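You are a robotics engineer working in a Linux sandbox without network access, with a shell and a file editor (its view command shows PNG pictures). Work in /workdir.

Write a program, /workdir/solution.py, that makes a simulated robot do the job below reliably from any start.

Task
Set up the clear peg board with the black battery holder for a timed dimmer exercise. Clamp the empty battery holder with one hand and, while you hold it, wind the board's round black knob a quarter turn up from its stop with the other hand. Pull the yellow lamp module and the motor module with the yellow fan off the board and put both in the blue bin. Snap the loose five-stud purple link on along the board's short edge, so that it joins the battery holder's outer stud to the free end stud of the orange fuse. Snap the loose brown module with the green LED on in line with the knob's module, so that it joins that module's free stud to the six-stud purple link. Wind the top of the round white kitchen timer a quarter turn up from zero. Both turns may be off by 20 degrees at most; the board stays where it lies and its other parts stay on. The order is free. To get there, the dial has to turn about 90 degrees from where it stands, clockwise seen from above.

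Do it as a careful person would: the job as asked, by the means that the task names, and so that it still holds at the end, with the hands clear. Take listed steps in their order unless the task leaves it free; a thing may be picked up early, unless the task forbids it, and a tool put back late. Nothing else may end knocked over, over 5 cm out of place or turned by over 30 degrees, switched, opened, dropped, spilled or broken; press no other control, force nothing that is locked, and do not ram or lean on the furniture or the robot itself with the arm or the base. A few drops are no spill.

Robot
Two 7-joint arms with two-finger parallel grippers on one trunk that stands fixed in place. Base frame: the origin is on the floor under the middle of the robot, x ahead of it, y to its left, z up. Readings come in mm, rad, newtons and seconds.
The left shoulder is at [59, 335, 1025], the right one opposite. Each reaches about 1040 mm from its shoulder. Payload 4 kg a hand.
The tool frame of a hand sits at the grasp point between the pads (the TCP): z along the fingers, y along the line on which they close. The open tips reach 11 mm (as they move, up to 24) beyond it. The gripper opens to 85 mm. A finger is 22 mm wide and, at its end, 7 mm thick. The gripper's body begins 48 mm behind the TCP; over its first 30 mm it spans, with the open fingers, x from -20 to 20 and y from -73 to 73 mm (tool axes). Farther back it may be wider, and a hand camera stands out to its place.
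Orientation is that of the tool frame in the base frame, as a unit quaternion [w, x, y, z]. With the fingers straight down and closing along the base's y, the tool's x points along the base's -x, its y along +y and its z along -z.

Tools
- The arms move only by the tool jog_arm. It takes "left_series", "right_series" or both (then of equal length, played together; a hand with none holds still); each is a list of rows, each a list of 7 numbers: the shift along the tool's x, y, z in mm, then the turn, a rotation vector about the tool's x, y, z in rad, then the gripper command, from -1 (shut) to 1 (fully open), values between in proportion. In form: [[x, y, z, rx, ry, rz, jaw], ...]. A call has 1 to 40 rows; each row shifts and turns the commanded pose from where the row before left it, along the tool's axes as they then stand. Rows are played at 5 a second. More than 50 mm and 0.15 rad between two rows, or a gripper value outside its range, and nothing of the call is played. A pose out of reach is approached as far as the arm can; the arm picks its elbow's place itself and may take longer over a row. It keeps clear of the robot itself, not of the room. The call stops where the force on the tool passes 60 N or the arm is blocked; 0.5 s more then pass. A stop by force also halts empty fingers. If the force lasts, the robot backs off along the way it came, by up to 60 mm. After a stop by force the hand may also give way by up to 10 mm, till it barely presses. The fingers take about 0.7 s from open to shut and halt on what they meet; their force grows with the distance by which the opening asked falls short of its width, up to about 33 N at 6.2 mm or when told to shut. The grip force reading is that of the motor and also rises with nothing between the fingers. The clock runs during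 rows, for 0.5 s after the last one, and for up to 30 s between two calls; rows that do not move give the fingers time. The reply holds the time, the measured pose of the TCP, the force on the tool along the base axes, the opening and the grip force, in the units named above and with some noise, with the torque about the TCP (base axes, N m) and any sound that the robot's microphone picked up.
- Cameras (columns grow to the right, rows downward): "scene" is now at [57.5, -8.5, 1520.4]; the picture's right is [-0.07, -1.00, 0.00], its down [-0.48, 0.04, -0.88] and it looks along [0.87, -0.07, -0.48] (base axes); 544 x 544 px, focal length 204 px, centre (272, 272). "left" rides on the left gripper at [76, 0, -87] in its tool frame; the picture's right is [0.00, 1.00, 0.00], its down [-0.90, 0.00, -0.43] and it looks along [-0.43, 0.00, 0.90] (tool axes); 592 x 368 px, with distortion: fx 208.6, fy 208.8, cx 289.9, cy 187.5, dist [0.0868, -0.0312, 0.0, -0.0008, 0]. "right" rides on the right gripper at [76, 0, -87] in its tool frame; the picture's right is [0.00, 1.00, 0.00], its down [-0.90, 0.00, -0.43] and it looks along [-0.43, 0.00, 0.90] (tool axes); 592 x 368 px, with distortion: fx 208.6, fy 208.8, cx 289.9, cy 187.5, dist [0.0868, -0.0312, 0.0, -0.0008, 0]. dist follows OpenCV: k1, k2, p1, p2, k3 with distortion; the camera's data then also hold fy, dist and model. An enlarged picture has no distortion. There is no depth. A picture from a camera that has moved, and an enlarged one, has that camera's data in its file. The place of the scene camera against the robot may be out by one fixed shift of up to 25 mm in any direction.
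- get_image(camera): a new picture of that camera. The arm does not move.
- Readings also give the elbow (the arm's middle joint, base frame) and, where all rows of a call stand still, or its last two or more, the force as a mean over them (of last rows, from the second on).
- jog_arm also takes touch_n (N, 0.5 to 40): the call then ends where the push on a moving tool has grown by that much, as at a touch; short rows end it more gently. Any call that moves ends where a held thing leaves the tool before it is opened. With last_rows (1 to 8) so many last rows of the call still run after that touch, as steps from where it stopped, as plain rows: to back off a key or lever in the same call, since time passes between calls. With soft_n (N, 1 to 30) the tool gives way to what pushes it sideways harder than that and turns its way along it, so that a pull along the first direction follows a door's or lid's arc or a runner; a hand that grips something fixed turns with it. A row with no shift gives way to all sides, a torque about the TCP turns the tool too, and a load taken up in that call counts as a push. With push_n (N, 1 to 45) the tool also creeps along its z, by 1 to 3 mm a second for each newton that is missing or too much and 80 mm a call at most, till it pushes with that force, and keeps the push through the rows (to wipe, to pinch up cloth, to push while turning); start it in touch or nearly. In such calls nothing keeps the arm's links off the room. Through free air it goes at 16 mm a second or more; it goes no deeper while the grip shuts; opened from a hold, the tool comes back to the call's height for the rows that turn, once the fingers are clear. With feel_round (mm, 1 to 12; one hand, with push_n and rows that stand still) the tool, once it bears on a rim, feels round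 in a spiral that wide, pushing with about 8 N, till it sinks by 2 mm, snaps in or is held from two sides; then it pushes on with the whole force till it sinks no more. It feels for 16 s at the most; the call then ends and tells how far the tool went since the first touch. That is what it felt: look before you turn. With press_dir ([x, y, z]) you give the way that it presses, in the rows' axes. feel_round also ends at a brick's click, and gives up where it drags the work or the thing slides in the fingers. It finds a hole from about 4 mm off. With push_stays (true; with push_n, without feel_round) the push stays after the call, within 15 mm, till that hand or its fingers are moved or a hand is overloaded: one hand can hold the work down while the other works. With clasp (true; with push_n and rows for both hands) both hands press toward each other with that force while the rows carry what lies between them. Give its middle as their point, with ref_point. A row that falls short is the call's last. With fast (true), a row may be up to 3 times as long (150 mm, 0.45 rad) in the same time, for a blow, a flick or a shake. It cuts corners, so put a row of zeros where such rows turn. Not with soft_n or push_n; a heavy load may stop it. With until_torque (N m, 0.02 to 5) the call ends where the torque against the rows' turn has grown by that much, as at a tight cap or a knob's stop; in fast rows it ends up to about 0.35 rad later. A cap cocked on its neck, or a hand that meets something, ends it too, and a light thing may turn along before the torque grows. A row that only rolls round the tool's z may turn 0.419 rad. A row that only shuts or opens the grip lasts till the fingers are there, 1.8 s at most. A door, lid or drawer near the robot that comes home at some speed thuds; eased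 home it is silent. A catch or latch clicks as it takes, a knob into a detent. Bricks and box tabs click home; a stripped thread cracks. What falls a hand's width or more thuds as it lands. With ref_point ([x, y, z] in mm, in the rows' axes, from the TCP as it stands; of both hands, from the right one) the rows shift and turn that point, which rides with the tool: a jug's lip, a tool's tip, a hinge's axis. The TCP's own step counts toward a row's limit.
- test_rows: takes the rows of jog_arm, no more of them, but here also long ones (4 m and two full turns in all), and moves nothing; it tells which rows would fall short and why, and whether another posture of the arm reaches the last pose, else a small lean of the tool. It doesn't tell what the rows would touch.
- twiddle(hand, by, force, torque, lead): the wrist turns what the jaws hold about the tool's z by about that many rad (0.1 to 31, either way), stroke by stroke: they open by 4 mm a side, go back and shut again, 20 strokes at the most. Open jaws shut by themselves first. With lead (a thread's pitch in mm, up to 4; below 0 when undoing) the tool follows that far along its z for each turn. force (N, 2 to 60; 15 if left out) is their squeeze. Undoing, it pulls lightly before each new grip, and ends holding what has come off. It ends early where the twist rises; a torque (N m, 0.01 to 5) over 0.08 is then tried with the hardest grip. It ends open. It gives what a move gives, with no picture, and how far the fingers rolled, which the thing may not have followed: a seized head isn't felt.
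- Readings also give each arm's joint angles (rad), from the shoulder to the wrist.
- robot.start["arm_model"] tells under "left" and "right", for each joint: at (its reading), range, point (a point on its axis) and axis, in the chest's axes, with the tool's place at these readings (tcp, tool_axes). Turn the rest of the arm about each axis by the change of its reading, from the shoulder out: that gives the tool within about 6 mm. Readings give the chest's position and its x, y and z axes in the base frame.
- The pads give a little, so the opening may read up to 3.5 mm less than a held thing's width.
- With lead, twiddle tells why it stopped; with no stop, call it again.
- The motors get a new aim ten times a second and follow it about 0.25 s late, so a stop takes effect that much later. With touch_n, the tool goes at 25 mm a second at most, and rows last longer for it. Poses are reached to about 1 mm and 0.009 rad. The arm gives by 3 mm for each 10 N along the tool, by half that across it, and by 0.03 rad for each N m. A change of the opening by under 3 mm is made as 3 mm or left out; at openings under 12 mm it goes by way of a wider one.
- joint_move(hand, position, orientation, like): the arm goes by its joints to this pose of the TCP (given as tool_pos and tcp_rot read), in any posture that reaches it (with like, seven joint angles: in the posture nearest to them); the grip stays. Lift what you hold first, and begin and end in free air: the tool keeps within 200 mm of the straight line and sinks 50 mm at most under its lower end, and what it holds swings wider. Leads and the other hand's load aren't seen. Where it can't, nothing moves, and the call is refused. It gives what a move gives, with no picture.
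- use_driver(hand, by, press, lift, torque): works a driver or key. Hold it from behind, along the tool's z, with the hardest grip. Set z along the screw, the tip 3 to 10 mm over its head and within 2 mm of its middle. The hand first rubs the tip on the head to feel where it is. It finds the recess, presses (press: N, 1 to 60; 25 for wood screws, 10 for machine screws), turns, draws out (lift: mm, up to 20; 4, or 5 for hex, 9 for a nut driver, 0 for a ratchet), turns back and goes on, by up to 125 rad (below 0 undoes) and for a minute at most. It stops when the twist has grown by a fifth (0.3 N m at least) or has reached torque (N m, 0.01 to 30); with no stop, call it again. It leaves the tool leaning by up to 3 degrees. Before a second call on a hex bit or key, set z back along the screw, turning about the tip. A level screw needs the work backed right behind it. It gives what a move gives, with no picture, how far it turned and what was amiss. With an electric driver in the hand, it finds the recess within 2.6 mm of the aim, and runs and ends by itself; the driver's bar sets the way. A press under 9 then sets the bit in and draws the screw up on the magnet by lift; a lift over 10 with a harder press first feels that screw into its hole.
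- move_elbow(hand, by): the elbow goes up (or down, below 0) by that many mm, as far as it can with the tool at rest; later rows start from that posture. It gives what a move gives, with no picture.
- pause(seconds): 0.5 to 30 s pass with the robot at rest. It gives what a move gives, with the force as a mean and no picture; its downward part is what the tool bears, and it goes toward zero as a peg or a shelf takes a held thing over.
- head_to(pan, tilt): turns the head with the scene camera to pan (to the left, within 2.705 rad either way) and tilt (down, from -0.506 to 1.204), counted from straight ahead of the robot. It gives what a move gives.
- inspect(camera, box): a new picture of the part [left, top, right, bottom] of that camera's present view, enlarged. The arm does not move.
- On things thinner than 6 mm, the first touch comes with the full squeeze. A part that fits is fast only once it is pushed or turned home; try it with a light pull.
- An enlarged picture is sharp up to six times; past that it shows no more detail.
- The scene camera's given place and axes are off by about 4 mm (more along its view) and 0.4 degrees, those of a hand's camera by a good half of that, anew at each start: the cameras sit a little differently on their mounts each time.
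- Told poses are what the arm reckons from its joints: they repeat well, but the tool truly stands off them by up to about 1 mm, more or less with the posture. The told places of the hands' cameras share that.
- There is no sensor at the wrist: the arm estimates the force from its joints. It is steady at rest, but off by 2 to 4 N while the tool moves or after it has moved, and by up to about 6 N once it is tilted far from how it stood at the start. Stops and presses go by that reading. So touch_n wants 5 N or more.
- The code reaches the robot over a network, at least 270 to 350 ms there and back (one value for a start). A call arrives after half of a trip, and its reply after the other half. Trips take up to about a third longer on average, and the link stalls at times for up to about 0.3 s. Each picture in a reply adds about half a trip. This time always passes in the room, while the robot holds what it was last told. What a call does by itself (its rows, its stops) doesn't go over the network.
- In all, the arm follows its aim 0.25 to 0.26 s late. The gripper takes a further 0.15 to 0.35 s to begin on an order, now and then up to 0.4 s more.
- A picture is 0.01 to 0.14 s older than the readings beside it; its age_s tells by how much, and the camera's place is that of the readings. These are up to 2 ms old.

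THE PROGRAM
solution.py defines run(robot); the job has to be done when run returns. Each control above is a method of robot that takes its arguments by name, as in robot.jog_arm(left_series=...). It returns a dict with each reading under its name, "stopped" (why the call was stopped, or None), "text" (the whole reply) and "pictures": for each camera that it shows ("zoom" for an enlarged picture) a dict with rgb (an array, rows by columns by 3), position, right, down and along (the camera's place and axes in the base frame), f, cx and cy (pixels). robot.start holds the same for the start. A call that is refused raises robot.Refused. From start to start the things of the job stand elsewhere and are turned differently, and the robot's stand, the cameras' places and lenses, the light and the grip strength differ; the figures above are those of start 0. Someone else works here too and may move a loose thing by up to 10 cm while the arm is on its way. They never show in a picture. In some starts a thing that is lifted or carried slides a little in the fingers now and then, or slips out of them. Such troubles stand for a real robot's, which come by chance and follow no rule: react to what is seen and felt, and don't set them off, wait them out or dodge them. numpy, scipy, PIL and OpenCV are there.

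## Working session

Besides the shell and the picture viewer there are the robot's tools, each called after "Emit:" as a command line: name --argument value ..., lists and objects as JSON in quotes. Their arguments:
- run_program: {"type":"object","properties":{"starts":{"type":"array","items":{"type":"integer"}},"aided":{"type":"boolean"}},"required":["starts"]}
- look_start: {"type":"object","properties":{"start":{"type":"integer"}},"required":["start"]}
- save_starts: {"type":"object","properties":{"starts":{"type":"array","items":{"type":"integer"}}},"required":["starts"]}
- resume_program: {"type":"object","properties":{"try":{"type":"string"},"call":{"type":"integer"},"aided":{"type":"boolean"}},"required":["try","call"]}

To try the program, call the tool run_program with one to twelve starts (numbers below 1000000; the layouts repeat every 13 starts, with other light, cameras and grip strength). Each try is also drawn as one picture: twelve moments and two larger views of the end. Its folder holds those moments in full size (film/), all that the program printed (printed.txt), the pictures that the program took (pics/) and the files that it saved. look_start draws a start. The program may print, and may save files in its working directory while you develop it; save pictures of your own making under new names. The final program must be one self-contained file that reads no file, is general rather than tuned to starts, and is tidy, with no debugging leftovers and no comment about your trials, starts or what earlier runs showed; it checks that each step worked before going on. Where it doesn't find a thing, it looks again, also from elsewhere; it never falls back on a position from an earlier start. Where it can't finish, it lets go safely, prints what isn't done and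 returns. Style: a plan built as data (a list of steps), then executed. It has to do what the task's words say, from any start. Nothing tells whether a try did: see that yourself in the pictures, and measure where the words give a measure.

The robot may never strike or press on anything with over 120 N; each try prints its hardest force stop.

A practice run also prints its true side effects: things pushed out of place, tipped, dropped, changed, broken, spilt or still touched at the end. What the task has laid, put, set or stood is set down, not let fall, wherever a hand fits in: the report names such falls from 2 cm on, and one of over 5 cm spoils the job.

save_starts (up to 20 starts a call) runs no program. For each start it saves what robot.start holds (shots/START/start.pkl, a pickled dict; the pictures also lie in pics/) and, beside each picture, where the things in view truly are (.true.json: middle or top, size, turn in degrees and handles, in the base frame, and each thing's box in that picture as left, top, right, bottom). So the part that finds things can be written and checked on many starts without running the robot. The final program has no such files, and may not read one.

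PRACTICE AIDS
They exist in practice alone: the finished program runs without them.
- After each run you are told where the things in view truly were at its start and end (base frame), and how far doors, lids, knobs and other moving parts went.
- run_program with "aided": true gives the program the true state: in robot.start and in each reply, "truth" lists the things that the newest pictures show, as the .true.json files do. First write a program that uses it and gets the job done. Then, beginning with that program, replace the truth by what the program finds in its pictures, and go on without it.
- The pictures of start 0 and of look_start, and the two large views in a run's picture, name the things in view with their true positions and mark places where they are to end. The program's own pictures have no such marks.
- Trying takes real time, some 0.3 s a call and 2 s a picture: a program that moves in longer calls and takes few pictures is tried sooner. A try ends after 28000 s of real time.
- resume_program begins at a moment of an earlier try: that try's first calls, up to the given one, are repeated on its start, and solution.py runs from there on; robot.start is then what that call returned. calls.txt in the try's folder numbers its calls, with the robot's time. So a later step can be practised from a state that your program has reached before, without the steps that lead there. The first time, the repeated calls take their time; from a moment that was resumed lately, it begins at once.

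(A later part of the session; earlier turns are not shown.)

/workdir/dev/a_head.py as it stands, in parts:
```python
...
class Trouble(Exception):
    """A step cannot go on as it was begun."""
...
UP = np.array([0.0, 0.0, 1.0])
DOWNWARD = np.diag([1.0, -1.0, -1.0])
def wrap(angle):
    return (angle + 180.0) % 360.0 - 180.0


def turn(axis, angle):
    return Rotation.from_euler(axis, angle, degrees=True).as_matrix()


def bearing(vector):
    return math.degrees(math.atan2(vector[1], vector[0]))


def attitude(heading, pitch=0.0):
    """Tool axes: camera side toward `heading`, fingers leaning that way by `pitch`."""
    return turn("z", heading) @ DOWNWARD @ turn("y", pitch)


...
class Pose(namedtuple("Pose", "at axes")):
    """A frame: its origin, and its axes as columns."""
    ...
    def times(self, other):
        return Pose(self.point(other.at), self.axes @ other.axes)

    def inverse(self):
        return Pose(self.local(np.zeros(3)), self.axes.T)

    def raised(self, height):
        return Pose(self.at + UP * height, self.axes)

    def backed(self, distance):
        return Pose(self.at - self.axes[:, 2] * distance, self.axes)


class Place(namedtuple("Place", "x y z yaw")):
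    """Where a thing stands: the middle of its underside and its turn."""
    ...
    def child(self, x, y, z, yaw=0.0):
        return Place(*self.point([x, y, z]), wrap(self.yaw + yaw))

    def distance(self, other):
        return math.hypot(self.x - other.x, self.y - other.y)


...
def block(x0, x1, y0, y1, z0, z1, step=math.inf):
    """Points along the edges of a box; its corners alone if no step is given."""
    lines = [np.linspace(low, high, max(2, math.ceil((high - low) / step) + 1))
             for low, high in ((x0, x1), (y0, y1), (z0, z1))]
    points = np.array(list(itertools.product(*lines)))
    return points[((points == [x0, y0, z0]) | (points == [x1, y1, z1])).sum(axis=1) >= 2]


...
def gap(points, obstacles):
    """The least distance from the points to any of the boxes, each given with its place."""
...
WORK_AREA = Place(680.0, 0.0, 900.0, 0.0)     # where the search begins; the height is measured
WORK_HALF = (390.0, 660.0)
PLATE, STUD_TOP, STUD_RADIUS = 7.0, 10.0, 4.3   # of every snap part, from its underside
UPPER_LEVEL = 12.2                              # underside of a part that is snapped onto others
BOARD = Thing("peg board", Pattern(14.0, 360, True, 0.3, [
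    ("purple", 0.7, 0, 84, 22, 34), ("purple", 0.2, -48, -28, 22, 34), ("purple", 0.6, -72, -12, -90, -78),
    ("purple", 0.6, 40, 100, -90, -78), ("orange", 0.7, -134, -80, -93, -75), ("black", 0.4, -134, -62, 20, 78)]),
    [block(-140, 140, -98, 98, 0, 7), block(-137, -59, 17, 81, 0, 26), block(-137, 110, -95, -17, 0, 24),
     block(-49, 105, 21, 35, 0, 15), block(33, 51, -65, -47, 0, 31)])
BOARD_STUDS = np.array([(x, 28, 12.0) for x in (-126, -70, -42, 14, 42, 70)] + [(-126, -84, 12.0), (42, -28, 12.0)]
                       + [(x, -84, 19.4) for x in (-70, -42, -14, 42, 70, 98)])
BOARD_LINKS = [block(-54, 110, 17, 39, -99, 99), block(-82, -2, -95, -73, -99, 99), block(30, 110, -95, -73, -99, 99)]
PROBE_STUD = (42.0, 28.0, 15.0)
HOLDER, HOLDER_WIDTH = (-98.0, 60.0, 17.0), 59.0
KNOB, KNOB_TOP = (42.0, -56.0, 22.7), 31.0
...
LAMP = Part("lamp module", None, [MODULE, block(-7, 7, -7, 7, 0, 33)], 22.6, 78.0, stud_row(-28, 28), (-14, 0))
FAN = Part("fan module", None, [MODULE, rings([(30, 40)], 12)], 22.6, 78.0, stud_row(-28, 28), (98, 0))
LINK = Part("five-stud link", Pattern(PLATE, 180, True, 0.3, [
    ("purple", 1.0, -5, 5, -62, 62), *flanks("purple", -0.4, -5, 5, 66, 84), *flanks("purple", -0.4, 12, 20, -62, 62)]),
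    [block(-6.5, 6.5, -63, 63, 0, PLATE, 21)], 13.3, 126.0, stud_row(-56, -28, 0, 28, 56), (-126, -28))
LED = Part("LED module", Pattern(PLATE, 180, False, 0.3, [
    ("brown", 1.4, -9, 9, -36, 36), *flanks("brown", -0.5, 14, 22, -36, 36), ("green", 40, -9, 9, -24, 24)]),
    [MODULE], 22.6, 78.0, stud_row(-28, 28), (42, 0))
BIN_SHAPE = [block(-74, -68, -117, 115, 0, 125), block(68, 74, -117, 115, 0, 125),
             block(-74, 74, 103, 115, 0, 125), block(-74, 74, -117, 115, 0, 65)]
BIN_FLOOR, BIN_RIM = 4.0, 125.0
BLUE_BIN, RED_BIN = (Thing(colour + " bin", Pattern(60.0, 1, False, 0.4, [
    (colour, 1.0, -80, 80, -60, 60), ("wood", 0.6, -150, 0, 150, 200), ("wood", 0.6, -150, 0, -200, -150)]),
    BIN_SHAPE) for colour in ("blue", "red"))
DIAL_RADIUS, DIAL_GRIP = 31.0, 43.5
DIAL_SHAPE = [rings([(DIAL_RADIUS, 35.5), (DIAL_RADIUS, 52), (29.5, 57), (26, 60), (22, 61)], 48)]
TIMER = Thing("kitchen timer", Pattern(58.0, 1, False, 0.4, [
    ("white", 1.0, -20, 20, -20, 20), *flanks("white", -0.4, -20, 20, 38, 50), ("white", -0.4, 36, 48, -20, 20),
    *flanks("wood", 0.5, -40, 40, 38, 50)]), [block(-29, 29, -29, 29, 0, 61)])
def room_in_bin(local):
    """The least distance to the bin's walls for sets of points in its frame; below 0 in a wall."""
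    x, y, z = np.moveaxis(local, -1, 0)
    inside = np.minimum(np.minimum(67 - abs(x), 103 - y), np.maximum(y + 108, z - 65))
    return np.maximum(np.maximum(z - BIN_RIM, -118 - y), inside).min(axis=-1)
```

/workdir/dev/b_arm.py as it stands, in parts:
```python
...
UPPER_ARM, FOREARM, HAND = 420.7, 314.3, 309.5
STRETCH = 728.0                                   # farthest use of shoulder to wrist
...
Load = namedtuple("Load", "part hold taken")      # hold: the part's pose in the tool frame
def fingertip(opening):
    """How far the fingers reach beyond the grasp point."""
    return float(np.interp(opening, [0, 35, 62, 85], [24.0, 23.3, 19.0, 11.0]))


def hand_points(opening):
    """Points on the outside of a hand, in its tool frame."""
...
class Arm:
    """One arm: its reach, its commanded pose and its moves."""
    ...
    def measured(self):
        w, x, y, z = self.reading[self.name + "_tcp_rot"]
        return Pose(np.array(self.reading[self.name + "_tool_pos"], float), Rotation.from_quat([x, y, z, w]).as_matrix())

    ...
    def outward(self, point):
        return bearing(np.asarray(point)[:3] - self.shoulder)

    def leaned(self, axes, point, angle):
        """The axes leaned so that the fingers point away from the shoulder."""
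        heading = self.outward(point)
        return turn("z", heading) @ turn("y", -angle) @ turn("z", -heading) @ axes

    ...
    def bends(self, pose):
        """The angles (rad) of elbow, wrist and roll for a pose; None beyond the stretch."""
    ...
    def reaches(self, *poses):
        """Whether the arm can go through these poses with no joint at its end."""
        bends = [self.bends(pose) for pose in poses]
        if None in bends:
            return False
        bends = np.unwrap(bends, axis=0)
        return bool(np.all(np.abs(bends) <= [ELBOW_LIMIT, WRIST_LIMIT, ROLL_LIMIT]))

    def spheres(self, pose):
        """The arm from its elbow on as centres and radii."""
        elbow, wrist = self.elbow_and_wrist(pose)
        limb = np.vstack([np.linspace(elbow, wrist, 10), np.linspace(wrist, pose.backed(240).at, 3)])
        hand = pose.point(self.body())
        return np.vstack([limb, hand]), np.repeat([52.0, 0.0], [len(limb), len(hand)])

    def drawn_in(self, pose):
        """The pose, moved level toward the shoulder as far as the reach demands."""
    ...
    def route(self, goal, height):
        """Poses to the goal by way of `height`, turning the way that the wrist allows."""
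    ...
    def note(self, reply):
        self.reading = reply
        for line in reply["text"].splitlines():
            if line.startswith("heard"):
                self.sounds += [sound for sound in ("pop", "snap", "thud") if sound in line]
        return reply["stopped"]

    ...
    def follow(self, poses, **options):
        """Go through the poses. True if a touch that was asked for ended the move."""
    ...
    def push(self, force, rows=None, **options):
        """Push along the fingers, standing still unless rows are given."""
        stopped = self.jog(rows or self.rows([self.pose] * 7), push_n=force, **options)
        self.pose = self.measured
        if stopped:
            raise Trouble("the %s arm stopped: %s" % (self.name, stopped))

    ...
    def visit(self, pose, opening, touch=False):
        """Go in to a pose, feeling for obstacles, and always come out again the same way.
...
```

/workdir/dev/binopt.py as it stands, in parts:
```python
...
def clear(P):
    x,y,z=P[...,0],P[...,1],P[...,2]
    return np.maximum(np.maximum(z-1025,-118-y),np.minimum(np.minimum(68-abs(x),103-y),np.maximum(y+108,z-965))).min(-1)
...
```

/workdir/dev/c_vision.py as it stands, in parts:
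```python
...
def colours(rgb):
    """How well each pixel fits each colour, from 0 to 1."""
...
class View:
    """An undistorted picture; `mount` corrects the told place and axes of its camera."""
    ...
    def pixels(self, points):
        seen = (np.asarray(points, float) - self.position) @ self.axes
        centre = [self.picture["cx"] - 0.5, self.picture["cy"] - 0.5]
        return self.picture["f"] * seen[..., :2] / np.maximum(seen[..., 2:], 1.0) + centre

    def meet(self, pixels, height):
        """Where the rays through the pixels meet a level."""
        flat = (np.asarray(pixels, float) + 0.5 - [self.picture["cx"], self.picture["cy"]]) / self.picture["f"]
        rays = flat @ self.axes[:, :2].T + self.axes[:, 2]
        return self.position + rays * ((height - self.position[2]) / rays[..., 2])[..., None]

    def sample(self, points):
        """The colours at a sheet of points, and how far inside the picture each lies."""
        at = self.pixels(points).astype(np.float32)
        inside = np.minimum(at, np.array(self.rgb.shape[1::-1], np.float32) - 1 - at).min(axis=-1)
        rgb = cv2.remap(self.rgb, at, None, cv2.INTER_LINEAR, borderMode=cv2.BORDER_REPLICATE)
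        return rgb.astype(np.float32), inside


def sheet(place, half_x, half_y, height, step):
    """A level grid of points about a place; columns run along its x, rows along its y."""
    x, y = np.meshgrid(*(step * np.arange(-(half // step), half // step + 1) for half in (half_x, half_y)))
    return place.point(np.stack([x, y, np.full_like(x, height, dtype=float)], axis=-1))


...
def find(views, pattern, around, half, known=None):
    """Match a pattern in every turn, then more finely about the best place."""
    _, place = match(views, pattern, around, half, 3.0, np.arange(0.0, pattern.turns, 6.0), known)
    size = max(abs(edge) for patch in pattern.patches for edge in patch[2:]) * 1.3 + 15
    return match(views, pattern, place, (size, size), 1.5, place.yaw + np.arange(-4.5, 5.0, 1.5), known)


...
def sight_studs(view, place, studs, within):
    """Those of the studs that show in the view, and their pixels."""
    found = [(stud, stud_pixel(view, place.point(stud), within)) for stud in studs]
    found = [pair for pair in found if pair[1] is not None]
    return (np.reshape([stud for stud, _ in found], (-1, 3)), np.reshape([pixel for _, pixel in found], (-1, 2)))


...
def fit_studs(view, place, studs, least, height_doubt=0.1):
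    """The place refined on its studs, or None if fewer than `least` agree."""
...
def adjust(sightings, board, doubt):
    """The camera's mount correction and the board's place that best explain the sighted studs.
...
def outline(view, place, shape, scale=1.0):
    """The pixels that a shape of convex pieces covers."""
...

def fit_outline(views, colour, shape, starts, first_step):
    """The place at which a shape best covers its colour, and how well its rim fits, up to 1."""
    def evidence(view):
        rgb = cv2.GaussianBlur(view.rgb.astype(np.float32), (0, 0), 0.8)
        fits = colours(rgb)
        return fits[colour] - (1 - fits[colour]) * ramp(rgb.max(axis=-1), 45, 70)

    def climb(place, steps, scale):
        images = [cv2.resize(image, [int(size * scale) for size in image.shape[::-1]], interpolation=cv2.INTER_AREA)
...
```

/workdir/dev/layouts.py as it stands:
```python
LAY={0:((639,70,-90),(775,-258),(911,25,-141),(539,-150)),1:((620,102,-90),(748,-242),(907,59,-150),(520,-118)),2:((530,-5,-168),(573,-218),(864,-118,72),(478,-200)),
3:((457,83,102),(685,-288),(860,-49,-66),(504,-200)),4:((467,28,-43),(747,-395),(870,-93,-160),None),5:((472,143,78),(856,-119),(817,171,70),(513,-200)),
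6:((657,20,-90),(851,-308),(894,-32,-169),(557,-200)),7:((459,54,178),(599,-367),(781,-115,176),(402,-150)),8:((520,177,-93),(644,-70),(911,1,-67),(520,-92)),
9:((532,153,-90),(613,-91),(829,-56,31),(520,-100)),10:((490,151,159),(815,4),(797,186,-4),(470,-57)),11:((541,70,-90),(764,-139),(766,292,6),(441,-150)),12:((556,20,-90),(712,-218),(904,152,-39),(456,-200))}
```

```bash
cd /workdir/dev; python3 - <<'E'
s=open('c_vision.py').read()
s=s.replace("def fit_outline(views, colour, shape, starts, first_step):","def fit_outline(views, colour, shape, starts, first_step):")
s+='''

def pointer_angle(view, board):
    """The direction of the white line on the knob, in the board's frame."""
    step = 0.25
    rgb, _ = view.sample(sheet(board.child(*KNOB[:2], 0.0), 12.0, 12.0, KNOB_TOP, step))
    grey = np.log(rgb.mean(axis=-1) + 20.0)
    middle = (len(grey) - 1) / 2
    line = np.zeros((27, 25), np.float32)
    line[11:16], line[:6], line[-6:] = 1 / 5, -1 / 12, -1 / 12
    scores = []
    for angle in range(-180, 180, 2):
        upright = cv2.warpAffine(grey, cv2.getRotationMatrix2D((middle, middle), angle, 1.0), grey.shape)
        window = upright[int(middle) - 19:int(middle) + 20, int(middle) + 2:int(middle) + 35]
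        scores.append((cv2.matchTemplate(window, line, cv2.TM_CCORR).max() / 25, angle))
    contrast, angle = max(scores)
    return angle if contrast > 0.12 else None


def dial_scale(view, timer):
    """The marks on the side of the dial that faces the camera, unrolled in half degrees."""
    angles = np.radians(bearing(view.position - timer.pose.at) + np.arange(-60.0, 60.0, 0.5))
    around, height = np.meshgrid(angles, np.arange(36.5, 50.0, 0.5))
    rgb, _ = view.sample(timer.pose.at + np.stack([DIAL_RADIUS * np.cos(around), DIAL_RADIUS * np.sin(around), height], -1))
    grey = np.log(rgb.mean(axis=-1))
    return cv2.GaussianBlur(grey, (0, 0), 1.0) - cv2.GaussianBlur(grey, (61, 1), 14.0)


def dial_shift(before, after, most):
    """How far the marks have moved clockwise between two unrolled scales, or None."""
    scores = []
    for shift in range(-8, int(2 * most)):
        old, new = before[2:-2, max(shift, 0):][:, :before.shape[1] - abs(shift)], after[:, max(-shift, 0):]
        scores.append((cv2.matchTemplate(new[:, :old.shape[1]], old, cv2.TM_CCOEFF_NORMED).max(), shift / 2))
    likeness, angle = max(scores)
    return angle if likeness > 0.45 else None
'''
open('c_vision.py','w').write(s)
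E
cat > d_bench.py <<'E'


# ---------------------------------------------------------------- knowing the bench

HOVER = 70.0                                      # a hand looks from this far before it goes in
FREE_HEIGHT, CARRY_HEIGHT = 170.0, 72.0           # least heights of travel over the bench
HAND_DOUBT = [2.5, 2.5, 5.0, 0.25, 0.25, 0.25]    # how far a camera's mount may be out
HEAD_DOUBT = [20.0, 20.0, 20.0, 0.4, 0.4, 0.4]


class Bench:
    """Where things are, how to find them again, and moves that keep clear of them."""

    def __init__(self, robot):
        self.robot = robot
        self.arms = [Arm(robot, name) for name in ("left", "right")]
        self.wide = dict(robot.start["pictures"])
        self.first_poses = {arm.name: arm.pose for arm in self.arms}
        self.mounts = {camera: np.zeros(6) for camera in ("left", "right", "scene")}
        self.pan = None
        self.level = WORK_AREA.z
        self.places = {}
        self.seated = [LAMP, FAN]

    # ------------------------------------------------------------ seeing

    def place(self, thing):
        if thing.name not in self.places:
            self.search(thing)
        return self.places[thing.name]

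    def seat(self, part):
        return self.place(BOARD).child(*part.seat, UPPER_LEVEL)

    def is_seated(self, part):
        return any(part is other for other in self.seated)

    def face(self, pan):
        if pan != self.pan:
            self.robot.head_to(pan=pan, tilt=0.8)
            self.wide["scene"] = self.robot.get_image(camera="scene")["pictures"]["scene"]
            self.pan = pan

    def look(self, arm, points):
        """An enlarged view of the points from a hand's camera or, with no arm, from the head."""
        camera = arm.name if arm else "scene"
        if arm:
            points = self.first_poses[camera].point(arm.measured.local(points))
        size = np.array(self.wide[camera]["rgb"].shape[1::-1], float)
        at = np.clip(View(self.wide[camera], self.mounts[camera]).pixels(points), 0, size)
        half = size / 2 * np.clip(1.05 * (np.ptp(at, axis=0) / size).max(), 1 / 6, 1.0)
        middle = np.clip((at.min(axis=0) + at.max(axis=0)) / 2, half, size - half)
        reply = self.robot.inspect(camera=camera, box=[*map(float, middle - half), *map(float, middle + half)])
        return View(reply["pictures"]["zoom"], self.mounts[camera])

    def overview(self, pan=0.0):
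        """Views of the whole work area from the head, with both arms out of the way."""
        self.park()
        self.face(pan)
        area = WORK_AREA._replace(z=self.level)
        return [self.look(None, area.point(block(x0, x1, y - 240, y + 240, 0, top)))
                for x0, x1, top in ((-390, -100, 40), (-150, 380, BIN_RIM)) for y in (-430, 0, 430)]

    def lookouts(self):
        """Sets of views of the work area, each from somewhere else."""
        for pan in (0.0, 0.3, -0.3):
            yield self.overview(pan)
        for arm in self.arms:
            for x, y in ((-170, 0), (-170, 250), (100, 250), (100, 0)):
                point = WORK_AREA._replace(z=self.level).point([x, y * arm.side, 0])
                self.go(arm, self.vantage(arm, point, 330.0, 35.0))
                yield [self.look(arm, point + block(-300, 300, -400, 400, 0, 0))]

    def unlike(self, thing):
        """A test for points at which other things could be mistaken for this one."""
        boxes = []
        if isinstance(thing, Part):
            boxes += [(self.places[other.name], block(-70, 70, -115, 115, -99, 99))
                      for other in (BLUE_BIN, RED_BIN) if other.name in self.places]
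        if thing is LINK and BOARD.name in self.places:
            boxes += [(self.places[BOARD.name], box) for box in BOARD_LINKS]

        def test(points):
            hidden = np.zeros(points.shape[:-1], bool)
            for place, box in boxes:
                local = place.local(points)
                hidden |= np.all((local > box.min(axis=0)) & (local < box.max(axis=0)), axis=-1)
            return hidden
        return test

    def spot(self, thing, views, around, half):
        """The rough place of a thing in some views, or None."""
        score, place = find(views, thing.pattern, around, half, self.unlike(thing))
        if score < thing.pattern.least:
            return None
        if thing.shape is BIN_SHAPE:
            views = sorted(views, key=lambda view: np.count_nonzero(outline(view, place, BIN_SHAPE, 0.2)))[-2:]
            starts = [place._replace(yaw=yaw) for yaw in range(0, 360, 45)]
            score, place = fit_outline(views, thing.pattern.patches[0][0], BIN_SHAPE, starts, 24.0)
            return place if score > 0.3 else None
        return place._replace(yaw=0.0) if thing is TIMER else place

    def survey(self, things, views):
        """Note the places of those things that the views show. True if they show all."""
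        for thing in things:
            place = self.spot(thing, views, WORK_AREA._replace(z=self.level), WORK_HALF)
            if place:
                self.places[thing.name] = place
        return all(thing.name in self.places for thing in things)

    def search(self, thing):
        self.places.pop(thing.name, None)
        if not any(self.survey([thing], views) for views in self.lookouts()):
            raise Trouble("the %s is nowhere to be seen" % thing.name)

    def board_studs(self):
        """The board's studs that no loose part covers."""
        board, studs = self.place(BOARD), BOARD_STUDS
        for part in (LINK, LED):
            if part.name in self.places:
                covers = board.local(self.places[part.name].point(part.studs))
                studs = studs[cdist(studs[:, :2], covers[:, :2]).min(axis=1) > 12]
        return studs

    def over_board(self, place):
        return np.all(np.abs(self.place(BOARD).local(place.pose.at)[:2]) < [140, 98])

    def measure(self, arm, thing):
        """Measure a thing with the hand's camera from where it is. The view, or None if it isn't there."""
        last = self.place(thing)._replace(z=arm.level)
        reach = np.abs(np.vstack(thing.shape)[:, :2]).max()
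        margin = 15.0 if thing is BOARD else 45.0
        view = self.look(arm, np.vstack([last.point(np.vstack(thing.shape)) + shift
                                         for shift in block(-margin, margin, -margin, margin, 0, 0)]))
        if thing is BLUE_BIN:
            score, place = fit_outline([view], "blue", BIN_SHAPE, [last, last._replace(yaw=last.yaw + 180)], 16.0)
            place = place if score > 0.4 else None
        else:
            place = self.spot(thing, [view], last, (reach + 90.0,) * 2)
        if place and thing is TIMER:
            score, place = fit_outline([view], "white", DIAL_SHAPE, [place], 6.0)
            place = place if score > 0.55 else None
        elif place and thing is BOARD:
            place = fit_studs(view, place, self.board_studs(), 5)
        elif place and isinstance(thing, Part):
            place = place._replace(yaw=last.yaw + wrap(2 * (place.yaw - last.yaw)) / 2)
            doubt = 0.1
            if self.over_board(place):
                place, doubt = Place(*view.meet(view.pixels(place.point([0, 0, PLATE])), arm.level + 20)[:2],
                                     arm.level + 20 - PLATE, place.yaw), 10.0
            place = fit_studs(view, place, thing.studs, min(len(thing.studs), 4), doubt)
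        if not place:
            return None
        self.places[thing.name] = place
        return view

    def vantage(self, arm, point, distance, pitch=0.0, aside=0.0):
        """A pose from which the hand's camera has a point in view, clear of the fingers."""
        axes = attitude(arm.outward(point) + aside, pitch)
        return arm.drawn_in(Pose(point - axes @ ([76.0, 0.0, -87.0] + distance * turn("y", -17)[:, 2]), axes))

    def nearest(self, thing):
        return min(self.arms, key=lambda arm: np.linalg.norm(arm.shoulder - self.place(thing).pose.at))

    def locate(self, thing, arm=None):
        """Measure the board or the bin from above, searching for it if it has gone."""
        arm = arm or self.nearest(thing)
        for aside in (0.0, 40.0, -40.0):
            if thing is BOARD:
                pose = self.vantage(arm, self.place(thing).pose.at, 250.0, aside=aside)
            else:
                pose = self.vantage(arm, self.place(thing).point([0, 0, 60]), 290.0, 42.0, aside / 2)
            self.go(arm, pose)
            view = self.measure(arm, thing)
            if view:
                return view
            self.search(thing)
        raise Trouble("the %s cannot be made out from close by" % thing.name)

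    # ------------------------------------------------------------ moving

    def obstacles(self, *ignored):
        """The boxes that stand on the bench, each with its place."""
        boxes = [(self.places[thing.name], box) for thing in (BOARD, BLUE_BIN, RED_BIN, TIMER)
                 if thing.name in self.places and not any(thing is other for other in ignored) for box in thing.shape]
        if BOARD.name in self.places and not any(BOARD is other for other in ignored):
            boxes += [(self.seat(part), box) for part in self.seated for box in part.shape]
        return boxes

    def other(self, arm):
        return self.arms[arm is self.arms[0]]

    def go(self, arm, goal, alone=True):
        """Take a hand to a pose in free air, no higher than the things on the way demand."""
        if alone:
            self.park(self.other(arm))
        body, obstacles = arm.body(), self.obstacles()
        needed = min(12.0, gap(arm.pose.point(body), obstacles) - 1, gap(goal.point(body), obstacles) - 1)
        near = np.linalg.norm((goal.at - arm.pose.at)[:2]) < 110
        lowest = CARRY_HEIGHT if arm.load or near else FREE_HEIGHT
        for height in arm.level + np.arange(lowest, 280.0, 15.0):
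            poses = arm.route(goal, height)
            if gap(np.vstack([pose.point(body) for pose in poses]), obstacles) >= needed:
                arm.follow(poses)
                arm.pose = arm.measured
                return
        raise Trouble("the %s arm has no free way" % arm.name)

    def park(self, *arms):
        for arm in arms or self.arms:
            if np.linalg.norm(arm.pose.at - arm.home.at) > 10:
                self.go(arm, arm.home, alone=False)

    def effort(self, arm, pose, points, obstacles):
        """How awkward it is for a hand to go in to a pose; infinite where it cannot."""
        way = [pose.backed(distance) for distance in np.linspace(HOVER, 0.0, 5)]
        if not arm.reaches(*way):
            return math.inf
        room = gap(np.vstack([step.point(points) for step in way]), obstacles)
        elbow, _, roll = np.abs(arm.bends(pose))
        strain = 3 * roll + 40 * max(0.0, roll - 2.3) + 10 * max(0.0, 0.7 - elbow)
        return math.inf if room < 1.5 else strain + 3 * max(0.0, 15 - room)

    def close_in(self, thing, plan, opening, alone=True):
        """Hover before the pose that `plan` picks and measure the thing there, until it stays put.

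        Returns the arm, the pose corrected by the measurement, and the view.
        """
        for _ in range(5):
            expected = self.place(thing)
            arm, pose = plan()
            if not arm.load:
                arm.opening = opening
            self.go(arm, pose.backed(HOVER), alone)
            view = self.measure(arm, thing)
            found = self.places[thing.name]
            if not view and thing is BOARD:
                self.locate(BOARD, arm)
            elif not view:
                self.search(thing)
            elif found.distance(expected) < 8 and abs(wrap(found.yaw - expected.yaw)) < 5:
                pose = found.pose.times(expected.pose.inverse()).times(pose)
                arm.line(arm.drawn_in(pose.backed(HOVER - 20)))
                return arm, pose, view
        raise Trouble("the %s is never where it was last seen" % thing.name)


def easiest(options, what):
    """Of options that begin with their effort, the rest of the easiest."""
    best = min(options, key=lambda option: option[0], default=[math.inf])
    if math.isinf(best[0]):
        raise Trouble("no hand can get at the %s" % what)
    return best[1:]
E
cat > e_job.py <<'E'


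# ---------------------------------------------------------------- the steps

QUARTER = 90.0


class Job(Bench):
    """The steps of the job. Each can be begun again from wherever it broke off."""

    def __init__(self, robot):
        super().__init__(robot)
        self.bin_contents = np.empty((0, 3))
        self.dial_turn = 0.0

    # ------------------------------------------------------------ getting ready

    def find_things(self):
        self.survey([BOARD, BLUE_BIN, RED_BIN, TIMER], self.overview())
        self.place(BOARD)

    def calibrate_hand(self, index):
        """Learn where a hand's camera sits, from three views of the board and one touch."""
        arm = self.arms[index]
        arm.opening = 85.0
        sightings, places = [], []
        for aside in (-80.0 * arm.side, 80.0 * arm.side, 0.0):
            board = self.place(BOARD)
            self.go(arm, self.vantage(arm, board.pose.at, 250.0, aside=aside))
            view = self.look(arm, board.point(block(-150, 130, -110, 90, 10, 10)))
            place = self.spot(BOARD, [view], board, (230.0, 230.0))
            place = place and fit_studs(view, place, BOARD_STUDS, 7, 30.0)
            if place:
                sightings.append((view.picture, *sight_studs(view, place, BOARD_STUDS, 2.5)))
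                places.append(place)
                self.places[BOARD.name] = place
        if len(places) < 2 or max(place.distance(places[0]) for place in places) > 20:
            self.search(BOARD)
            raise Trouble("the views of the board do not agree")
        _, board = adjust(sightings, places[-1], HAND_DOUBT + [50, 50, 30, 20])
        stud = board.point(PROBE_STUD)
        grips = (Pose(stud + UP * fingertip(0), attitude(board.yaw + heading)) for heading in range(0, 360, 90))
        pose, = easiest(((self.effort(arm, pose, hand_points(40), self.obstacles(BOARD)), pose) for pose in grips),
                        BOARD.name)
        arm.opening = 0.0
        self.go(arm, pose.raised(35))
        with arm.visit(pose.raised(-14), 0.0, touch=True) as touched:
            if not touched:
                raise Trouble("the board was not felt where it was seen")
            arm.level = self.level = board.z + arm.measured.at[2] - pose.at[2]
        self.mounts[arm.name], self.places[BOARD.name] = adjust(
            sightings, board._replace(z=arm.level), HAND_DOUBT + [50, 50, 0.01, 20])

    def calibrate_head(self):
        """Learn where the head's camera sits from the measured board, then find all things anew."""
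        self.park()
        self.face(0.0)
        board = self.place(BOARD)
        view = self.look(None, board.point(block(-180, 170, -140, 130, 10, 10)))
        seen = self.spot(BOARD, [view], board, (220.0, 220.0))
        seen = seen and fit_studs(view, seen, BOARD_STUDS, 6, 30.0)
        if not seen:
            raise Trouble("the head camera cannot make out the board")
        sighting = (view.picture, *sight_studs(view, seen, BOARD_STUDS, 2.5))
        self.mounts["scene"], _ = adjust([sighting], board, HEAD_DOUBT + [0.01] * 4)
        self.survey([BLUE_BIN, RED_BIN, TIMER, LINK, LED], self.overview())

    # ------------------------------------------------------------ taking parts

    def carrier(self, part):
        return next((arm for arm in self.arms if arm.load and arm.load.part is part), None)

    def take(self, arm, part, place, pose):
        """Go in, grip a part and lift it."""
        with arm.visit(pose, arm.opening):
            arm.grip(0.0)
            if abs(arm.width - part.width) > 3:
                raise Trouble("the fingers did not close on the %s" % part.name)
            hold = arm.measured.inverse().times(place.pose)
            hold = Pose(hold.at * [1, 0, 1], turn("y", math.degrees(math.atan2(-hold.axes[0, 2], -hold.axes[2, 2])))
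                        @ DOWNWARD @ turn("z", math.copysign(90.0, hold.axes[1, 0] * -1)))
            arm.load = Load(part, hold, pose)
            self.places.pop(part.name, None)
            self.seated = [other for other in self.seated if other is not part]
            arm.line(pose.raised(24), 4.0)
        return arm

    def pull_off(self, part):
        """Pull a module off the board, held by one end so that the other can reach deep into the bin."""
        def plan():
            seat, options = self.seat(part), []
            for arm in self.arms:
                poses = [Pose(seat.point([0, 27.0 * end, 5.5]), attitude(seat.yaw + 90 * end, -25.0))
                         .backed(fingertip(part.width)) for end in (1, -1)]
                efforts = [self.effort(arm, pose, hand_points(32), self.obstacles(BOARD)) for pose in poses]
                if not math.isinf(min(efforts)):
                    pose = poses[np.argmin(efforts)]
                    cost = self.way_into_bin(arm, part, pose.inverse().times(seat.pose))[0]
                    options.append((0.3 * min(efforts) + cost, arm, pose))
            return easiest(options, part.name)

        arm, pose, _ = self.close_in(BOARD, plan, 32.0)
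        return self.take(arm, part, self.seat(part), pose)

    def pick_up(self, part, then):
        """Pick up a loose part; `then` tells the effort of what is to be done with a given hold."""
        opening = part.width + 12

        def plan():
            place, options = self.place(part), []
            obstacles = self.obstacles(BOARD) if self.over_board(place) else self.obstacles()
            for arm, end, along, lean in itertools.product(self.arms, (1, -1), (0, 14, -14), (0, 4, 8, 12)):
                axes = arm.leaned(attitude(place.yaw + 90 * end), place, lean)
                tip = place.point([0, along, 2.0 + 0.15 * lean])
                pose = Pose(tip, axes).backed(fingertip(part.width))
                effort = self.effort(arm, pose, hand_points(opening), obstacles) + 2 * lean + abs(along)
                options.append((effort, arm, pose))
            options = sorted((option for option in options if option[0] < math.inf), key=lambda option: option[0])
            options = [option for arm in self.arms for option in [o for o in options if o[1] is arm][:3]]
            return easiest(((effort + then(arm, part, pose.inverse().times(place.pose))[0], arm, pose)
                            for effort, arm, pose in options), part.name)

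        arm, pose, _ = self.close_in(part, plan, opening)
        return self.take(arm, part, self.place(part), pose)

    def release(self, arm):
        width, arm.load = arm.load.part.width, None
        arm.grip(width + 9)

    # ------------------------------------------------------------ into the bin

    def look_into_bin(self, arm=None):
        """Measure the bin, and note the spots of its floor on which something lies."""
        view = self.locate(BLUE_BIN, arm)
        floor = sheet(self.place(BLUE_BIN), 56.0, 96.0, BIN_FLOOR + 7, 8.0)
        rgb, inside = view.sample(floor)
        taken = (colours(rgb)["blue"] < 0.2) & (rgb.max(axis=-1) > 40) & (inside > 0)
        self.bin_contents = self.place(BLUE_BIN).local(floor[taken])

    def way_into_bin(self, arm, part, hold):
        """The cost of the gentlest way to set a held part down in the bin, its outer pose and its inner."""
        bin_ = self.place(BLUE_BIN)
        held = hold.point(np.vstack(part.shape))
        points = np.vstack([held, hand_points(part.width + 9)])
        shoulder = bin_.local(arm.shoulder)

        def poses(values):
            x, y, heading, pitch, slant, fall = values
            axes = (Rotation.from_euler("z", heading[:, None], degrees=True).as_matrix() @ DOWNWARD
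                    @ Rotation.from_euler("y", pitch[:, None], degrees=True).as_matrix())
            inner = np.column_stack([x, y, BIN_FLOOR + fall - (axes[:, 2] @ held.T).min(axis=1)])
            back = -axes[:, :, 1][:, [1, 0]] * [-1, 1] * np.tan(np.radians(slant))[:, None]
            outer = inner + np.column_stack([back, np.ones(len(x))]) * (BIN_RIM + 15 - BIN_FLOOR - fall)[:, None]
            return axes, outer, inner

        def cost(values):
            axes, outer, inner = poses(values)
            cloud = points @ axes.transpose(0, 2, 1)
            breach = 0.0
            for at in np.linspace(outer, inner, 9):
                span = np.linalg.norm(at - HAND * axes[:, :, 2] - shoulder, axis=1)
                breach = np.maximum.reduce([breach + 0 * span, 6 - room_in_bin(cloud + at[:, None]), span - STRETCH + 4])
            lying = cloud[:, :len(held)] + inner[:, None]
            crowding = 0.0
            if len(self.bin_contents):
                apart = np.linalg.norm(lying[:, ::3, None, :2] - self.bin_contents[:, :2], axis=-1).min(axis=(1, 2))
                crowding = 0.3 * np.maximum(25 - apart, 0)
            return values[5] + 0.15 * lying[..., 2].mean(axis=1) + crowding + 20 * breach

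        heading = bearing(-shoulder)
        bounds = [(-55, 55), (-100, 85), (heading - 60, heading + 60), (-10, 55), (0, 55), (0, 100)]
        best = differential_evolution(cost, bounds, popsize=10, maxiter=110, tol=0.002, mutation=(0.4, 0.8),
                                      recombination=0.9, seed=0, polish=False, vectorized=True, updating="deferred")
        axes, outer, inner = (array[0] for array in poses(best.x[:, None]))
        return best.fun, bin_.pose.times(Pose(outer, axes)), bin_.pose.times(Pose(inner, axes))

    def stow(self, part):
        arm = self.carrier(part)
        if not arm:
            self.look_into_bin()
            arm = self.pull_off(part) if self.is_seated(part) else self.pick_up(part, self.way_into_bin)
        for _ in range(3):
            expected = self.place(BLUE_BIN)
            cost, outer, inner = self.way_into_bin(arm, part, arm.load.hold)
            self.go(arm, outer)
            if not self.measure(arm, BLUE_BIN):
                self.look_into_bin(arm)
            elif self.place(BLUE_BIN).distance(expected) < 5:
                break
        else:
            raise Trouble("the bin is never where it was last seen")
        with arm.visit(inner.raised(-3), part.width + 9, touch=True):
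            if arm.measured.at[2] - inner.at[2] > 18:
                raise Trouble("something in the bin is in the way")
            self.release(arm)
        self.look_into_bin(arm)

    # ------------------------------------------------------------ the knob

    def knob_turn(self, arm):
        """How far the knob stands from its stop, where its line points along the board."""
        board = self.place(BOARD)
        angle = pointer_angle(self.look(arm, board.child(*KNOB[:2], 0.0).point(block(-22, 22, -22, 22, 25, 35))), board)
        if angle is None:
            raise Trouble("the line on the knob cannot be made out")
        return (45.0 - angle) % 360.0 - 45.0

    def two_hand_poses(self):
        """Which hand clamps the holder and which winds the knob, and their poses."""
        board, obstacles, options = self.place(BOARD), self.obstacles(BOARD), []
        for clamp, winder in (self.arms, self.arms[::-1]):
            tip = board.point(HOLDER)
            grips = [(lean, Pose(tip, clamp.leaned(attitude(board.yaw + 90 * end), tip, lean)).backed(fingertip(62)))
                     for end in (1, -1) for lean in (0, 5, 10, 15)]
            grips = [(self.effort(clamp, pose, hand_points(66), obstacles) + 2 * lean, pose) for lean, pose in grips]
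            for heading in range(0, 360, 30):
                sweep = [Pose(board.point(KNOB), attitude(heading - turned)).backed(fingertip(20))
                         for turned in (0, 30, 60, 95)]
                effort = max(self.effort(winder, pose, hand_points(26), obstacles) for pose in sweep)
                if math.isinf(effort) or not winder.reaches(*sweep):
                    continue
                for grip_effort, grip in grips:
                    if grip_effort < math.inf:
                        room = min(arm_gap(clamp, grip.backed(out), winder, pose.backed(HOVER - out))
                                   for pose in sweep for out in (0.0, HOVER))
                        options.append((effort + grip_effort + 2 * max(0.0, 70 - room) if room > 12 else math.inf,
                                        clamp, grip, winder, sweep[0]))
        return easiest(options, "battery holder and the knob at once")

    def wind_knob(self):
        clamp, grip, winder, pinch = self.two_hand_poses()
        grip, pinch = (self.place(BOARD).pose.inverse().times(pose) for pose in (grip, pinch))
        _, pinch, _ = self.close_in(BOARD, lambda: (winder, self.place(BOARD).pose.times(pinch)), 26.0)
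        missing = QUARTER - self.knob_turn(winder)
        if abs(missing) < 10:
            return
        before = self.place(BOARD)
        _, grip, _ = self.close_in(BOARD, lambda: (clamp, self.place(BOARD).pose.times(grip)), 68.0, alone=False)
        if self.place(BOARD).distance(before) > 5:
            raise Trouble("the board has moved")
        with clamp.visit(grip, 68.0), winder.visit(pinch, 26.0):
            clamp.grip(HOLDER_WIDTH - 2)
            winder.note(self.robot.twiddle(hand=winder.name, by=math.radians(missing), force=5))
            winder.pose = winder.measured
            clamp.grip(68.0)
        if not self.measure(winder, BOARD) or abs(self.knob_turn(winder) - QUARTER) > 12:
            raise Trouble("the knob does not stand at a quarter turn")

    # ------------------------------------------------------------ snapping parts on

    def way_onto_seat(self, arm, part, hold):
        """The effort of laying a held part on its studs, and the hand's pose for it."""
        seat, options = self.seat(part), []
        for end in (0, 180):
            pose = seat.child(0, 0, 0, end).pose.times(hold.inverse())
            options.append((self.effort(arm, pose, hand_points(part.width + 9), self.obstacles(BOARD)), pose))
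        return min(options, key=lambda option: option[0])

    def off_seat(self, part):
        """How far the farther end stud of a part is from the stud that it belongs on."""
        ends = [place.point(part.studs[[0, -1]])[:, :2] for place in (self.place(part), self.seat(part))]
        return cdist(*ends).min(axis=1).max()

    def lay_on_seat(self, arm):
        part = arm.load.part

        def plan():
            return easiest([(effort, arm, pose) for effort, pose in [self.way_onto_seat(arm, part, arm.load.hold)]],
                           "place of the " + part.name)

        _, pose, _ = self.close_in(BOARD, plan, 0.0)
        with arm.visit(pose.raised(-2), part.width + 9, touch=True):
            if arm.measured.at[2] - pose.at[2] > 8:
                raise Trouble("something is in the way of the %s" % part.name)
            self.places[part.name] = self.seat(part)
            self.release(arm)

    def press_home(self, part):
        def plan():
            place = self.place(part)
            top = place.point([0, 0, STUD_TOP if part is LINK else PLATE])
            options = [(arm, Pose(top, attitude(place.yaw + 90 * end)).backed(fingertip(0)))
                       for arm in self.arms for end in (1, -1)]
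            return easiest(((self.effort(arm, pose, hand_points(0), self.obstacles(BOARD))
                             + 0.05 * np.linalg.norm(pose.at - arm.pose.at), arm, pose) for arm, pose in options), part.name)

        arm, pose, _ = self.close_in(part, plan, part.width + 12)
        if not self.measure(arm, BOARD) or self.off_seat(part) > 3:
            raise Trouble("the %s does not lie on its studs" % part.name)
        arm.sounds.clear()
        arm.grip(0.0)
        with arm.visit(pose.raised(-6), 0.0, touch=True):
            for force in (12, 16, 20, 25):
                arm.push(force)
                if "snap" in arm.sounds:
                    self.seated.append(part)
                    return
        raise Trouble("the %s did not snap" % part.name)

    def snap_on(self, part):
        if self.carrier(part) or self.off_seat(part) > 3:
            self.lay_on_seat(self.carrier(part) or self.pick_up(part, self.way_onto_seat))
        self.press_home(part)

    # ------------------------------------------------------------ the timer

    def read_scale(self):
        self.face(0.0)
        view = self.look(None, self.place(TIMER).point(block(-45, 45, -45, 45, 20, 70)))
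        return dial_scale(view, fit_outline([view], "white", DIAL_SHAPE, [self.place(TIMER)], 3.0)[1])

    def turn_dial(self, angle):
        """One stroke: grip the dial alone and turn it, pressing the timer's base onto the bench."""
        pivot = np.array([-5.0, 0.0, fingertip(2 * DIAL_RADIUS)])

        def plan():
            point, obstacles, options = self.place(TIMER).point([0, 0, DIAL_GRIP]), self.obstacles(TIMER), []
            for arm, pitch, aside in itertools.product(self.arms, range(0, 41, 5), range(-90, 91, 15)):
                turns = [attitude(arm.outward(point) + aside + angle * share, pitch) for share in (0.5, 0.0, -0.5)]
                sweep = [Pose(point - axes @ pivot, axes) for axes in turns]
                effort = max(self.effort(arm, pose, hand_points(80), obstacles) for pose in sweep)
                options.append((effort + 0.5 * pitch + 0.02 * np.linalg.norm(point - arm.pose.at), arm, sweep[0]))
            return easiest(options, TIMER.name)

        arm, pose, _ = self.close_in(TIMER, plan, 80.0)
        before = self.read_scale()
        down = -UP @ pose.axes
        press = turn("y", math.degrees(math.atan2(down[0], down[2])) / 3) @ down
        with arm.visit(pose, 80.0):
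            arm.grip(0.0)
            if abs(arm.width - 2 * DIAL_RADIUS) > 3:
                raise Trouble("the fingers did not close on the dial")
            count = math.ceil(abs(angle) / 3)
            rows = [[0.0, 0.0, 0.0, *map(float, down * math.radians(angle) / count), -1.0]] * count
            arm.push(12, press_dir=press.tolist())
            arm.push(12, rows + arm.rows([arm.pose] * 2), press_dir=press.tolist(), ref_point=pivot.tolist())
            arm.grip(80.0)
            arm.line(arm.drawn_in(arm.pose.backed(45)))
        self.measure(arm, TIMER)
        turned = dial_shift(before, self.read_scale(), angle + 6)
        self.dial_turn += angle if turned is None else turned
        return turned

    def wind_timer(self):
        """Wind in short strokes, a little past the mark, since the dial runs back."""
        for _ in range(7):
            missing = QUARTER + 6 - self.dial_turn
            if missing < 7:
                return
            self.turn_dial(min(missing, 33.0))
        raise Trouble("the dial has turned only %.0f degrees" % self.dial_turn)

    # ------------------------------------------------------------ the end

    def check_board(self):
        view = self.locate(BOARD)

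    def let_go(self):
        """Put back whatever is still held, and take the hands away."""
        for arm in self.arms:
            if arm.load:
                taken = arm.load.taken
                self.go(arm, taken.backed(HOVER))
                with arm.visit(taken, arm.load.part.width + 9, touch=True):
                    self.release(arm)
        self.park()


def arm_gap(arm, pose, other, other_pose):
    (points, radii), (other_points, other_radii) = arm.spheres(pose), other.spheres(other_pose)
    return (cdist(points, other_points) - radii[:, None] - other_radii).min()


Step = namedtuple("Step", "text action arguments needed")

PLAN = [
    Step("find the things", Job.find_things, (), True),
    Step("calibrate the left hand", Job.calibrate_hand, (0,), True),
    Step("calibrate the right hand", Job.calibrate_hand, (1,), True),
    Step("calibrate the head camera", Job.calibrate_head, (), False),
    Step("put the lamp module in the blue bin", Job.stow, (LAMP,), False),
    Step("put the fan module in the blue bin", Job.stow, (FAN,), False),
    Step("clamp the holder and wind the knob", Job.wind_knob, (), False),
    Step("snap on the five-stud link", Job.snap_on, (LINK,), False),
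    Step("snap on the LED module", Job.snap_on, (LED,), False),
    Step("check the board", Job.check_board, (), False),
    Step("wind the timer", Job.wind_timer, (), False),
    Step("take the hands clear", Job.let_go, (), False),
]
ATTEMPTS = 4


def attempt(job, step):
    """Carry out a step, beginning again after trouble. True if it worked."""
    for _ in range(ATTEMPTS):
        try:
            step.action(job, *step.arguments)
            return True
        except (Trouble, job.robot.Refused) as trouble:
            print("%s: %s" % (step.text, trouble))
    return False


def run(robot):
    job = Job(robot)
    undone = []
    for index, step in enumerate(PLAN):
        if not attempt(job, step):
            attempt(job, PLAN[-1])
            undone += PLAN[index:-1] if step.needed else [step]
            if step.needed:
                break
    print("Not done: " + "; ".join(step.text for step in undone) if undone else "All steps are done.")
E
cat > mk.sh <<'E'
#!/bin/sh
cd /workdir/dev; cat a_head.py b_arm.py c_vision.py d_bench.py e_job.py "$@" > ../solution.py; python3 -m pyflakes ../solution.py 2>/dev/null; python3 -c "import ast;ast.parse(open('../solution.py').read())"; wc -l ../solution.py
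E
chmod +x mk.sh; ./mk.sh
cat > /tmp/p1.py <<'E'
import sys,pickle,time; sys.path.insert(0,'/workdir'); sys.path.insert(0,'/workdir/dev')
from solution import *
from layouts import LAY
np.set_printoptions(precision=1,suppress=True,linewidth=200)
class R: start=pickle.load(open('/workdir/shots/0/start.pkl','rb'))
def mk(k):
    j=Job(R); b,t,n,l=LAY[k]
    j.places={BOARD.name:Place(b[0],b[1],900,b[2]),BLUE_BIN.name:Place(n[0],n[1],900,n[2]),TIMER.name:Place(*t,900,0)}
    j.bin_contents=np.array([(x,y,11) for x in range(-36,37,12) for y in (46,58,87)],float)
    return j
if __name__=='__main__':
  for k in range(13):
    j=mk(k); o=[]
    for arm in j.arms:
        for part in (LAMP,FAN):
            seat=j.seat(part)
            poses=[Pose(seat.point([0,27.*e,5.5]),attitude(seat.yaw+90*e,-25.)).backed(23.5) for e in (1,-1)]
            ef=[j.effort(arm,p,hand_points(32),j.obstacles(BOARD)) for p in poses]; t=time.time()
            c,a,b=j.way_into_bin(arm,part,poses[0].inverse().times(seat.pose)); low=b.times(poses[0].inverse().times(seat.pose)).point(np.vstack(part.shape))[:,2].min()-904
            o.append('%s%s %4.0f %4.0f c%5.1f fall%4.1f'%(arm.name[0],part.name[0],*ef,c,low))
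    print(k,' | '.join(o),'%.1fs'%(time.time()-t),flush=True)
E
python3 /tmp/p1.py
```

```text
1324 ../solution.py
0 ll  inf    6 c  6.2 fall 0.0 | lf  inf    6 c  7.1 fall 0.0 | rl  inf    6 c 28.2 fall18.9 | rf  inf    6 c 33.8 fall23.3 0.4s
1 ll  inf    6 c  6.2 fall 0.0 | lf  inf    6 c  7.1 fall 0.0 | rl  inf    6 c 37.0 fall26.5 | rf  inf    6 c 41.3 fall29.8 0.3s
2 ll  inf    6 c 30.3 fall15.6 | lf  inf    7 c 27.6 fall17.9 | rl    5  inf c  6.1 fall 0.0 | rf    5    2 c 12.3 fall 4.5 0.3s
3 ll    4    2 c  6.2 fall 0.0 | lf    4    2 c  7.1 fall 0.0 | rl    5  inf c  5.9 fall 0.0 | rf    5  inf c  8.4 fall 1.3 0.5s
4 ll    3    3 c 13.9 fall 6.6 | lf    4    4 c  7.5 fall 0.3 | rl  inf  inf c 13.8 fall 6.6 | rf  inf   31 c 16.7 fall 8.4 0.4s
5 ll    6  inf c  5.7 fall 0.0 | lf   21    0 c  7.0 fall 0.0 | rl    4  inf c 25.6 fall16.6 | rf    5  inf c 29.5 fall19.0 0.3s
6 ll  inf    6 c 19.9 fall11.8 | lf  inf    6 c 11.5 fall 3.9 | rl  inf    6 c 23.7 fall15.1 | rf  inf    7 c 28.5 fall18.6 0.4s
7 ll    2    5 c  6.1 fall 0.0 | lf    1    5 c  7.1 fall 0.0 | rl    6  inf c  5.6 fall 0.0 | rf    6  inf c  6.8 fall 0.0 0.3s
8 ll  inf    6 c  6.3 fall 0.0 | lf  inf    6 c 16.4 fall 8.1 | rl  inf    5 c 13.0 fall 5.9 | rf  inf    5 c 13.8 fall 5.9 0.4s
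9 ll  inf    6 c  6.3 fall 0.0 | lf  inf    5 c 16.2 fall 7.9 | rl  inf    5 c  8.4 fall 2.0 | rf  inf    5 c  7.1 fall 0.0 0.2s
10 ll    3    4 c  5.6 fall 0.0 | lf    2    3 c  6.8 fall 0.0 | rl   22  inf c  6.4 fall 0.0 | rf  inf  inf c 13.1 fall 5.2 0.4s
11 ll  inf    6 c  5.2 fall 0.0 | lf  inf    5 c  6.6 fall 0.0 | rl  inf    5 c 30.9 fall21.2 | rf  inf    5 c 27.4 fall17.7 0.4s
12 ll  inf    6 c 11.0 fall 4.2 | lf  inf    5 c  7.1 fall 0.0 | rl  inf    5 c 20.6 fall12.2 | rf  inf    6 c 24.0 fall14.8 0.4s
```

```bash
cd /workdir/dev; cat > z_debug.py <<'E'


# ---- debugging tail
import traceback
np.set_printoptions(precision=1, suppress=True, linewidth=200)
_NAMES = {BOARD.name: 'practice board', BLUE_BIN.name: 'spares bin', TIMER.name: 'dial', LINK.name: 'five-stud link', LED.name: 'green led module', LAMP.name: 'lamp module', FAN.name: 'fan motor'}
_LOG = []
class _Proxy:
    def __init__(s, robot):
        s.r = robot; s.start = robot.start; s.Refused = robot.Refused; s.T = {}; s.t = 0; s.n = 0; s.last = {}
    def __getattr__(s, name):
        def call(**k):
            r = getattr(s.r, name)(**k); s.n += 1; s.t = r.get('time', s.t)
            if r.get('truth') is not None:
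                s.last = {t['name']: t for t in r['truth']}; s.T.update(s.last)
            heard = [l for l in r['text'].splitlines() if l.startswith('heard') or 'reach' in l]
            if name in ('jog_arm', 'twiddle'):
                h = k.get('hand') or ('left' if 'left_series' in k else 'right')
                opts = {a: b for a, b in k.items() if 'series' not in a and a in ('touch_n', 'push_n', 'by')}
                _L('  %s %s n=%d %s p=%s F=%s w=%.1f q7=%.2f %s %s' % (name[:3], h[0], len(k.get(h + '_series', [])), opts or '', np.array(r[h + '_tool_pos']), np.array(r[h + '_contact_force']), r[h + '_width'], r[h + '_joint angles'][6], r['stopped'] or '', heard or ''))
            return r
        return call
def _L(text):
    _LOG.append('%3d %5.1f %s' % (_P.n, _P.t, text))
_measure = Bench.measure
def _m(self, arm, thing):
    v = _measure(self, arm, thing); p = self.places.get(thing.name); t = _P.last.get(_NAMES[thing.name])
    _L('MEASURE %s %s %s %s truth %s' % (arm.name[0], thing.name, 'ok' if v else 'FAILED', np.array(p), t and (t['centre'], t.get('yaw'), t.get('tilt'), t.get('now'))))
    return v
Bench.measure = _m
def _wrap(owner, name, show):
    f = getattr(owner, name) if owner else globals()[name]
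    def g(*a, **k):
        r = f(*a, **k); _L('%s %s' % (name.upper(), show(r, *a))); return r
    setattr(owner, name, g) if owner else globals().__setitem__(name, g)
_wrap(Bench, 'survey', lambda r, s, things, v: {t.name: np.array(s.places.get(t.name)) for t in things})
_wrap(Job, 'knob_turn', lambda r, *a: (r, _P.T.get('dimmer knob', {}).get('now')))
_wrap(None, 'dial_shift', lambda r, *a: (r, _P.T.get('dial', {}).get('now')))
_wrap(Job, 'calibrate_hand', lambda r, s, i: (s.arms[i].level, s.mounts[s.arms[i].name]))
_wrap(Job, 'off_seat', lambda r, *a: round(r, 1))
_attempt = attempt
def attempt(job, step):
    _L('== ' + step.text); return _attempt(job, step)
_print = print
def print(*a):
    _L('PRINT ' + ' '.join(map(str, a))); _print('%.0f' % _P.t, *a)
_run = run
def run(robot):
    global _P
    _P = _Proxy(robot)
    try:
        _run(_P)
    except Exception:
        _print(traceback.format_exc()[-900:])
    open('log.txt', 'w').write('\n'.join(_LOG) + '\n')
E
./mk.sh z_debug.py
```

```text
1379 ../solution.py
```

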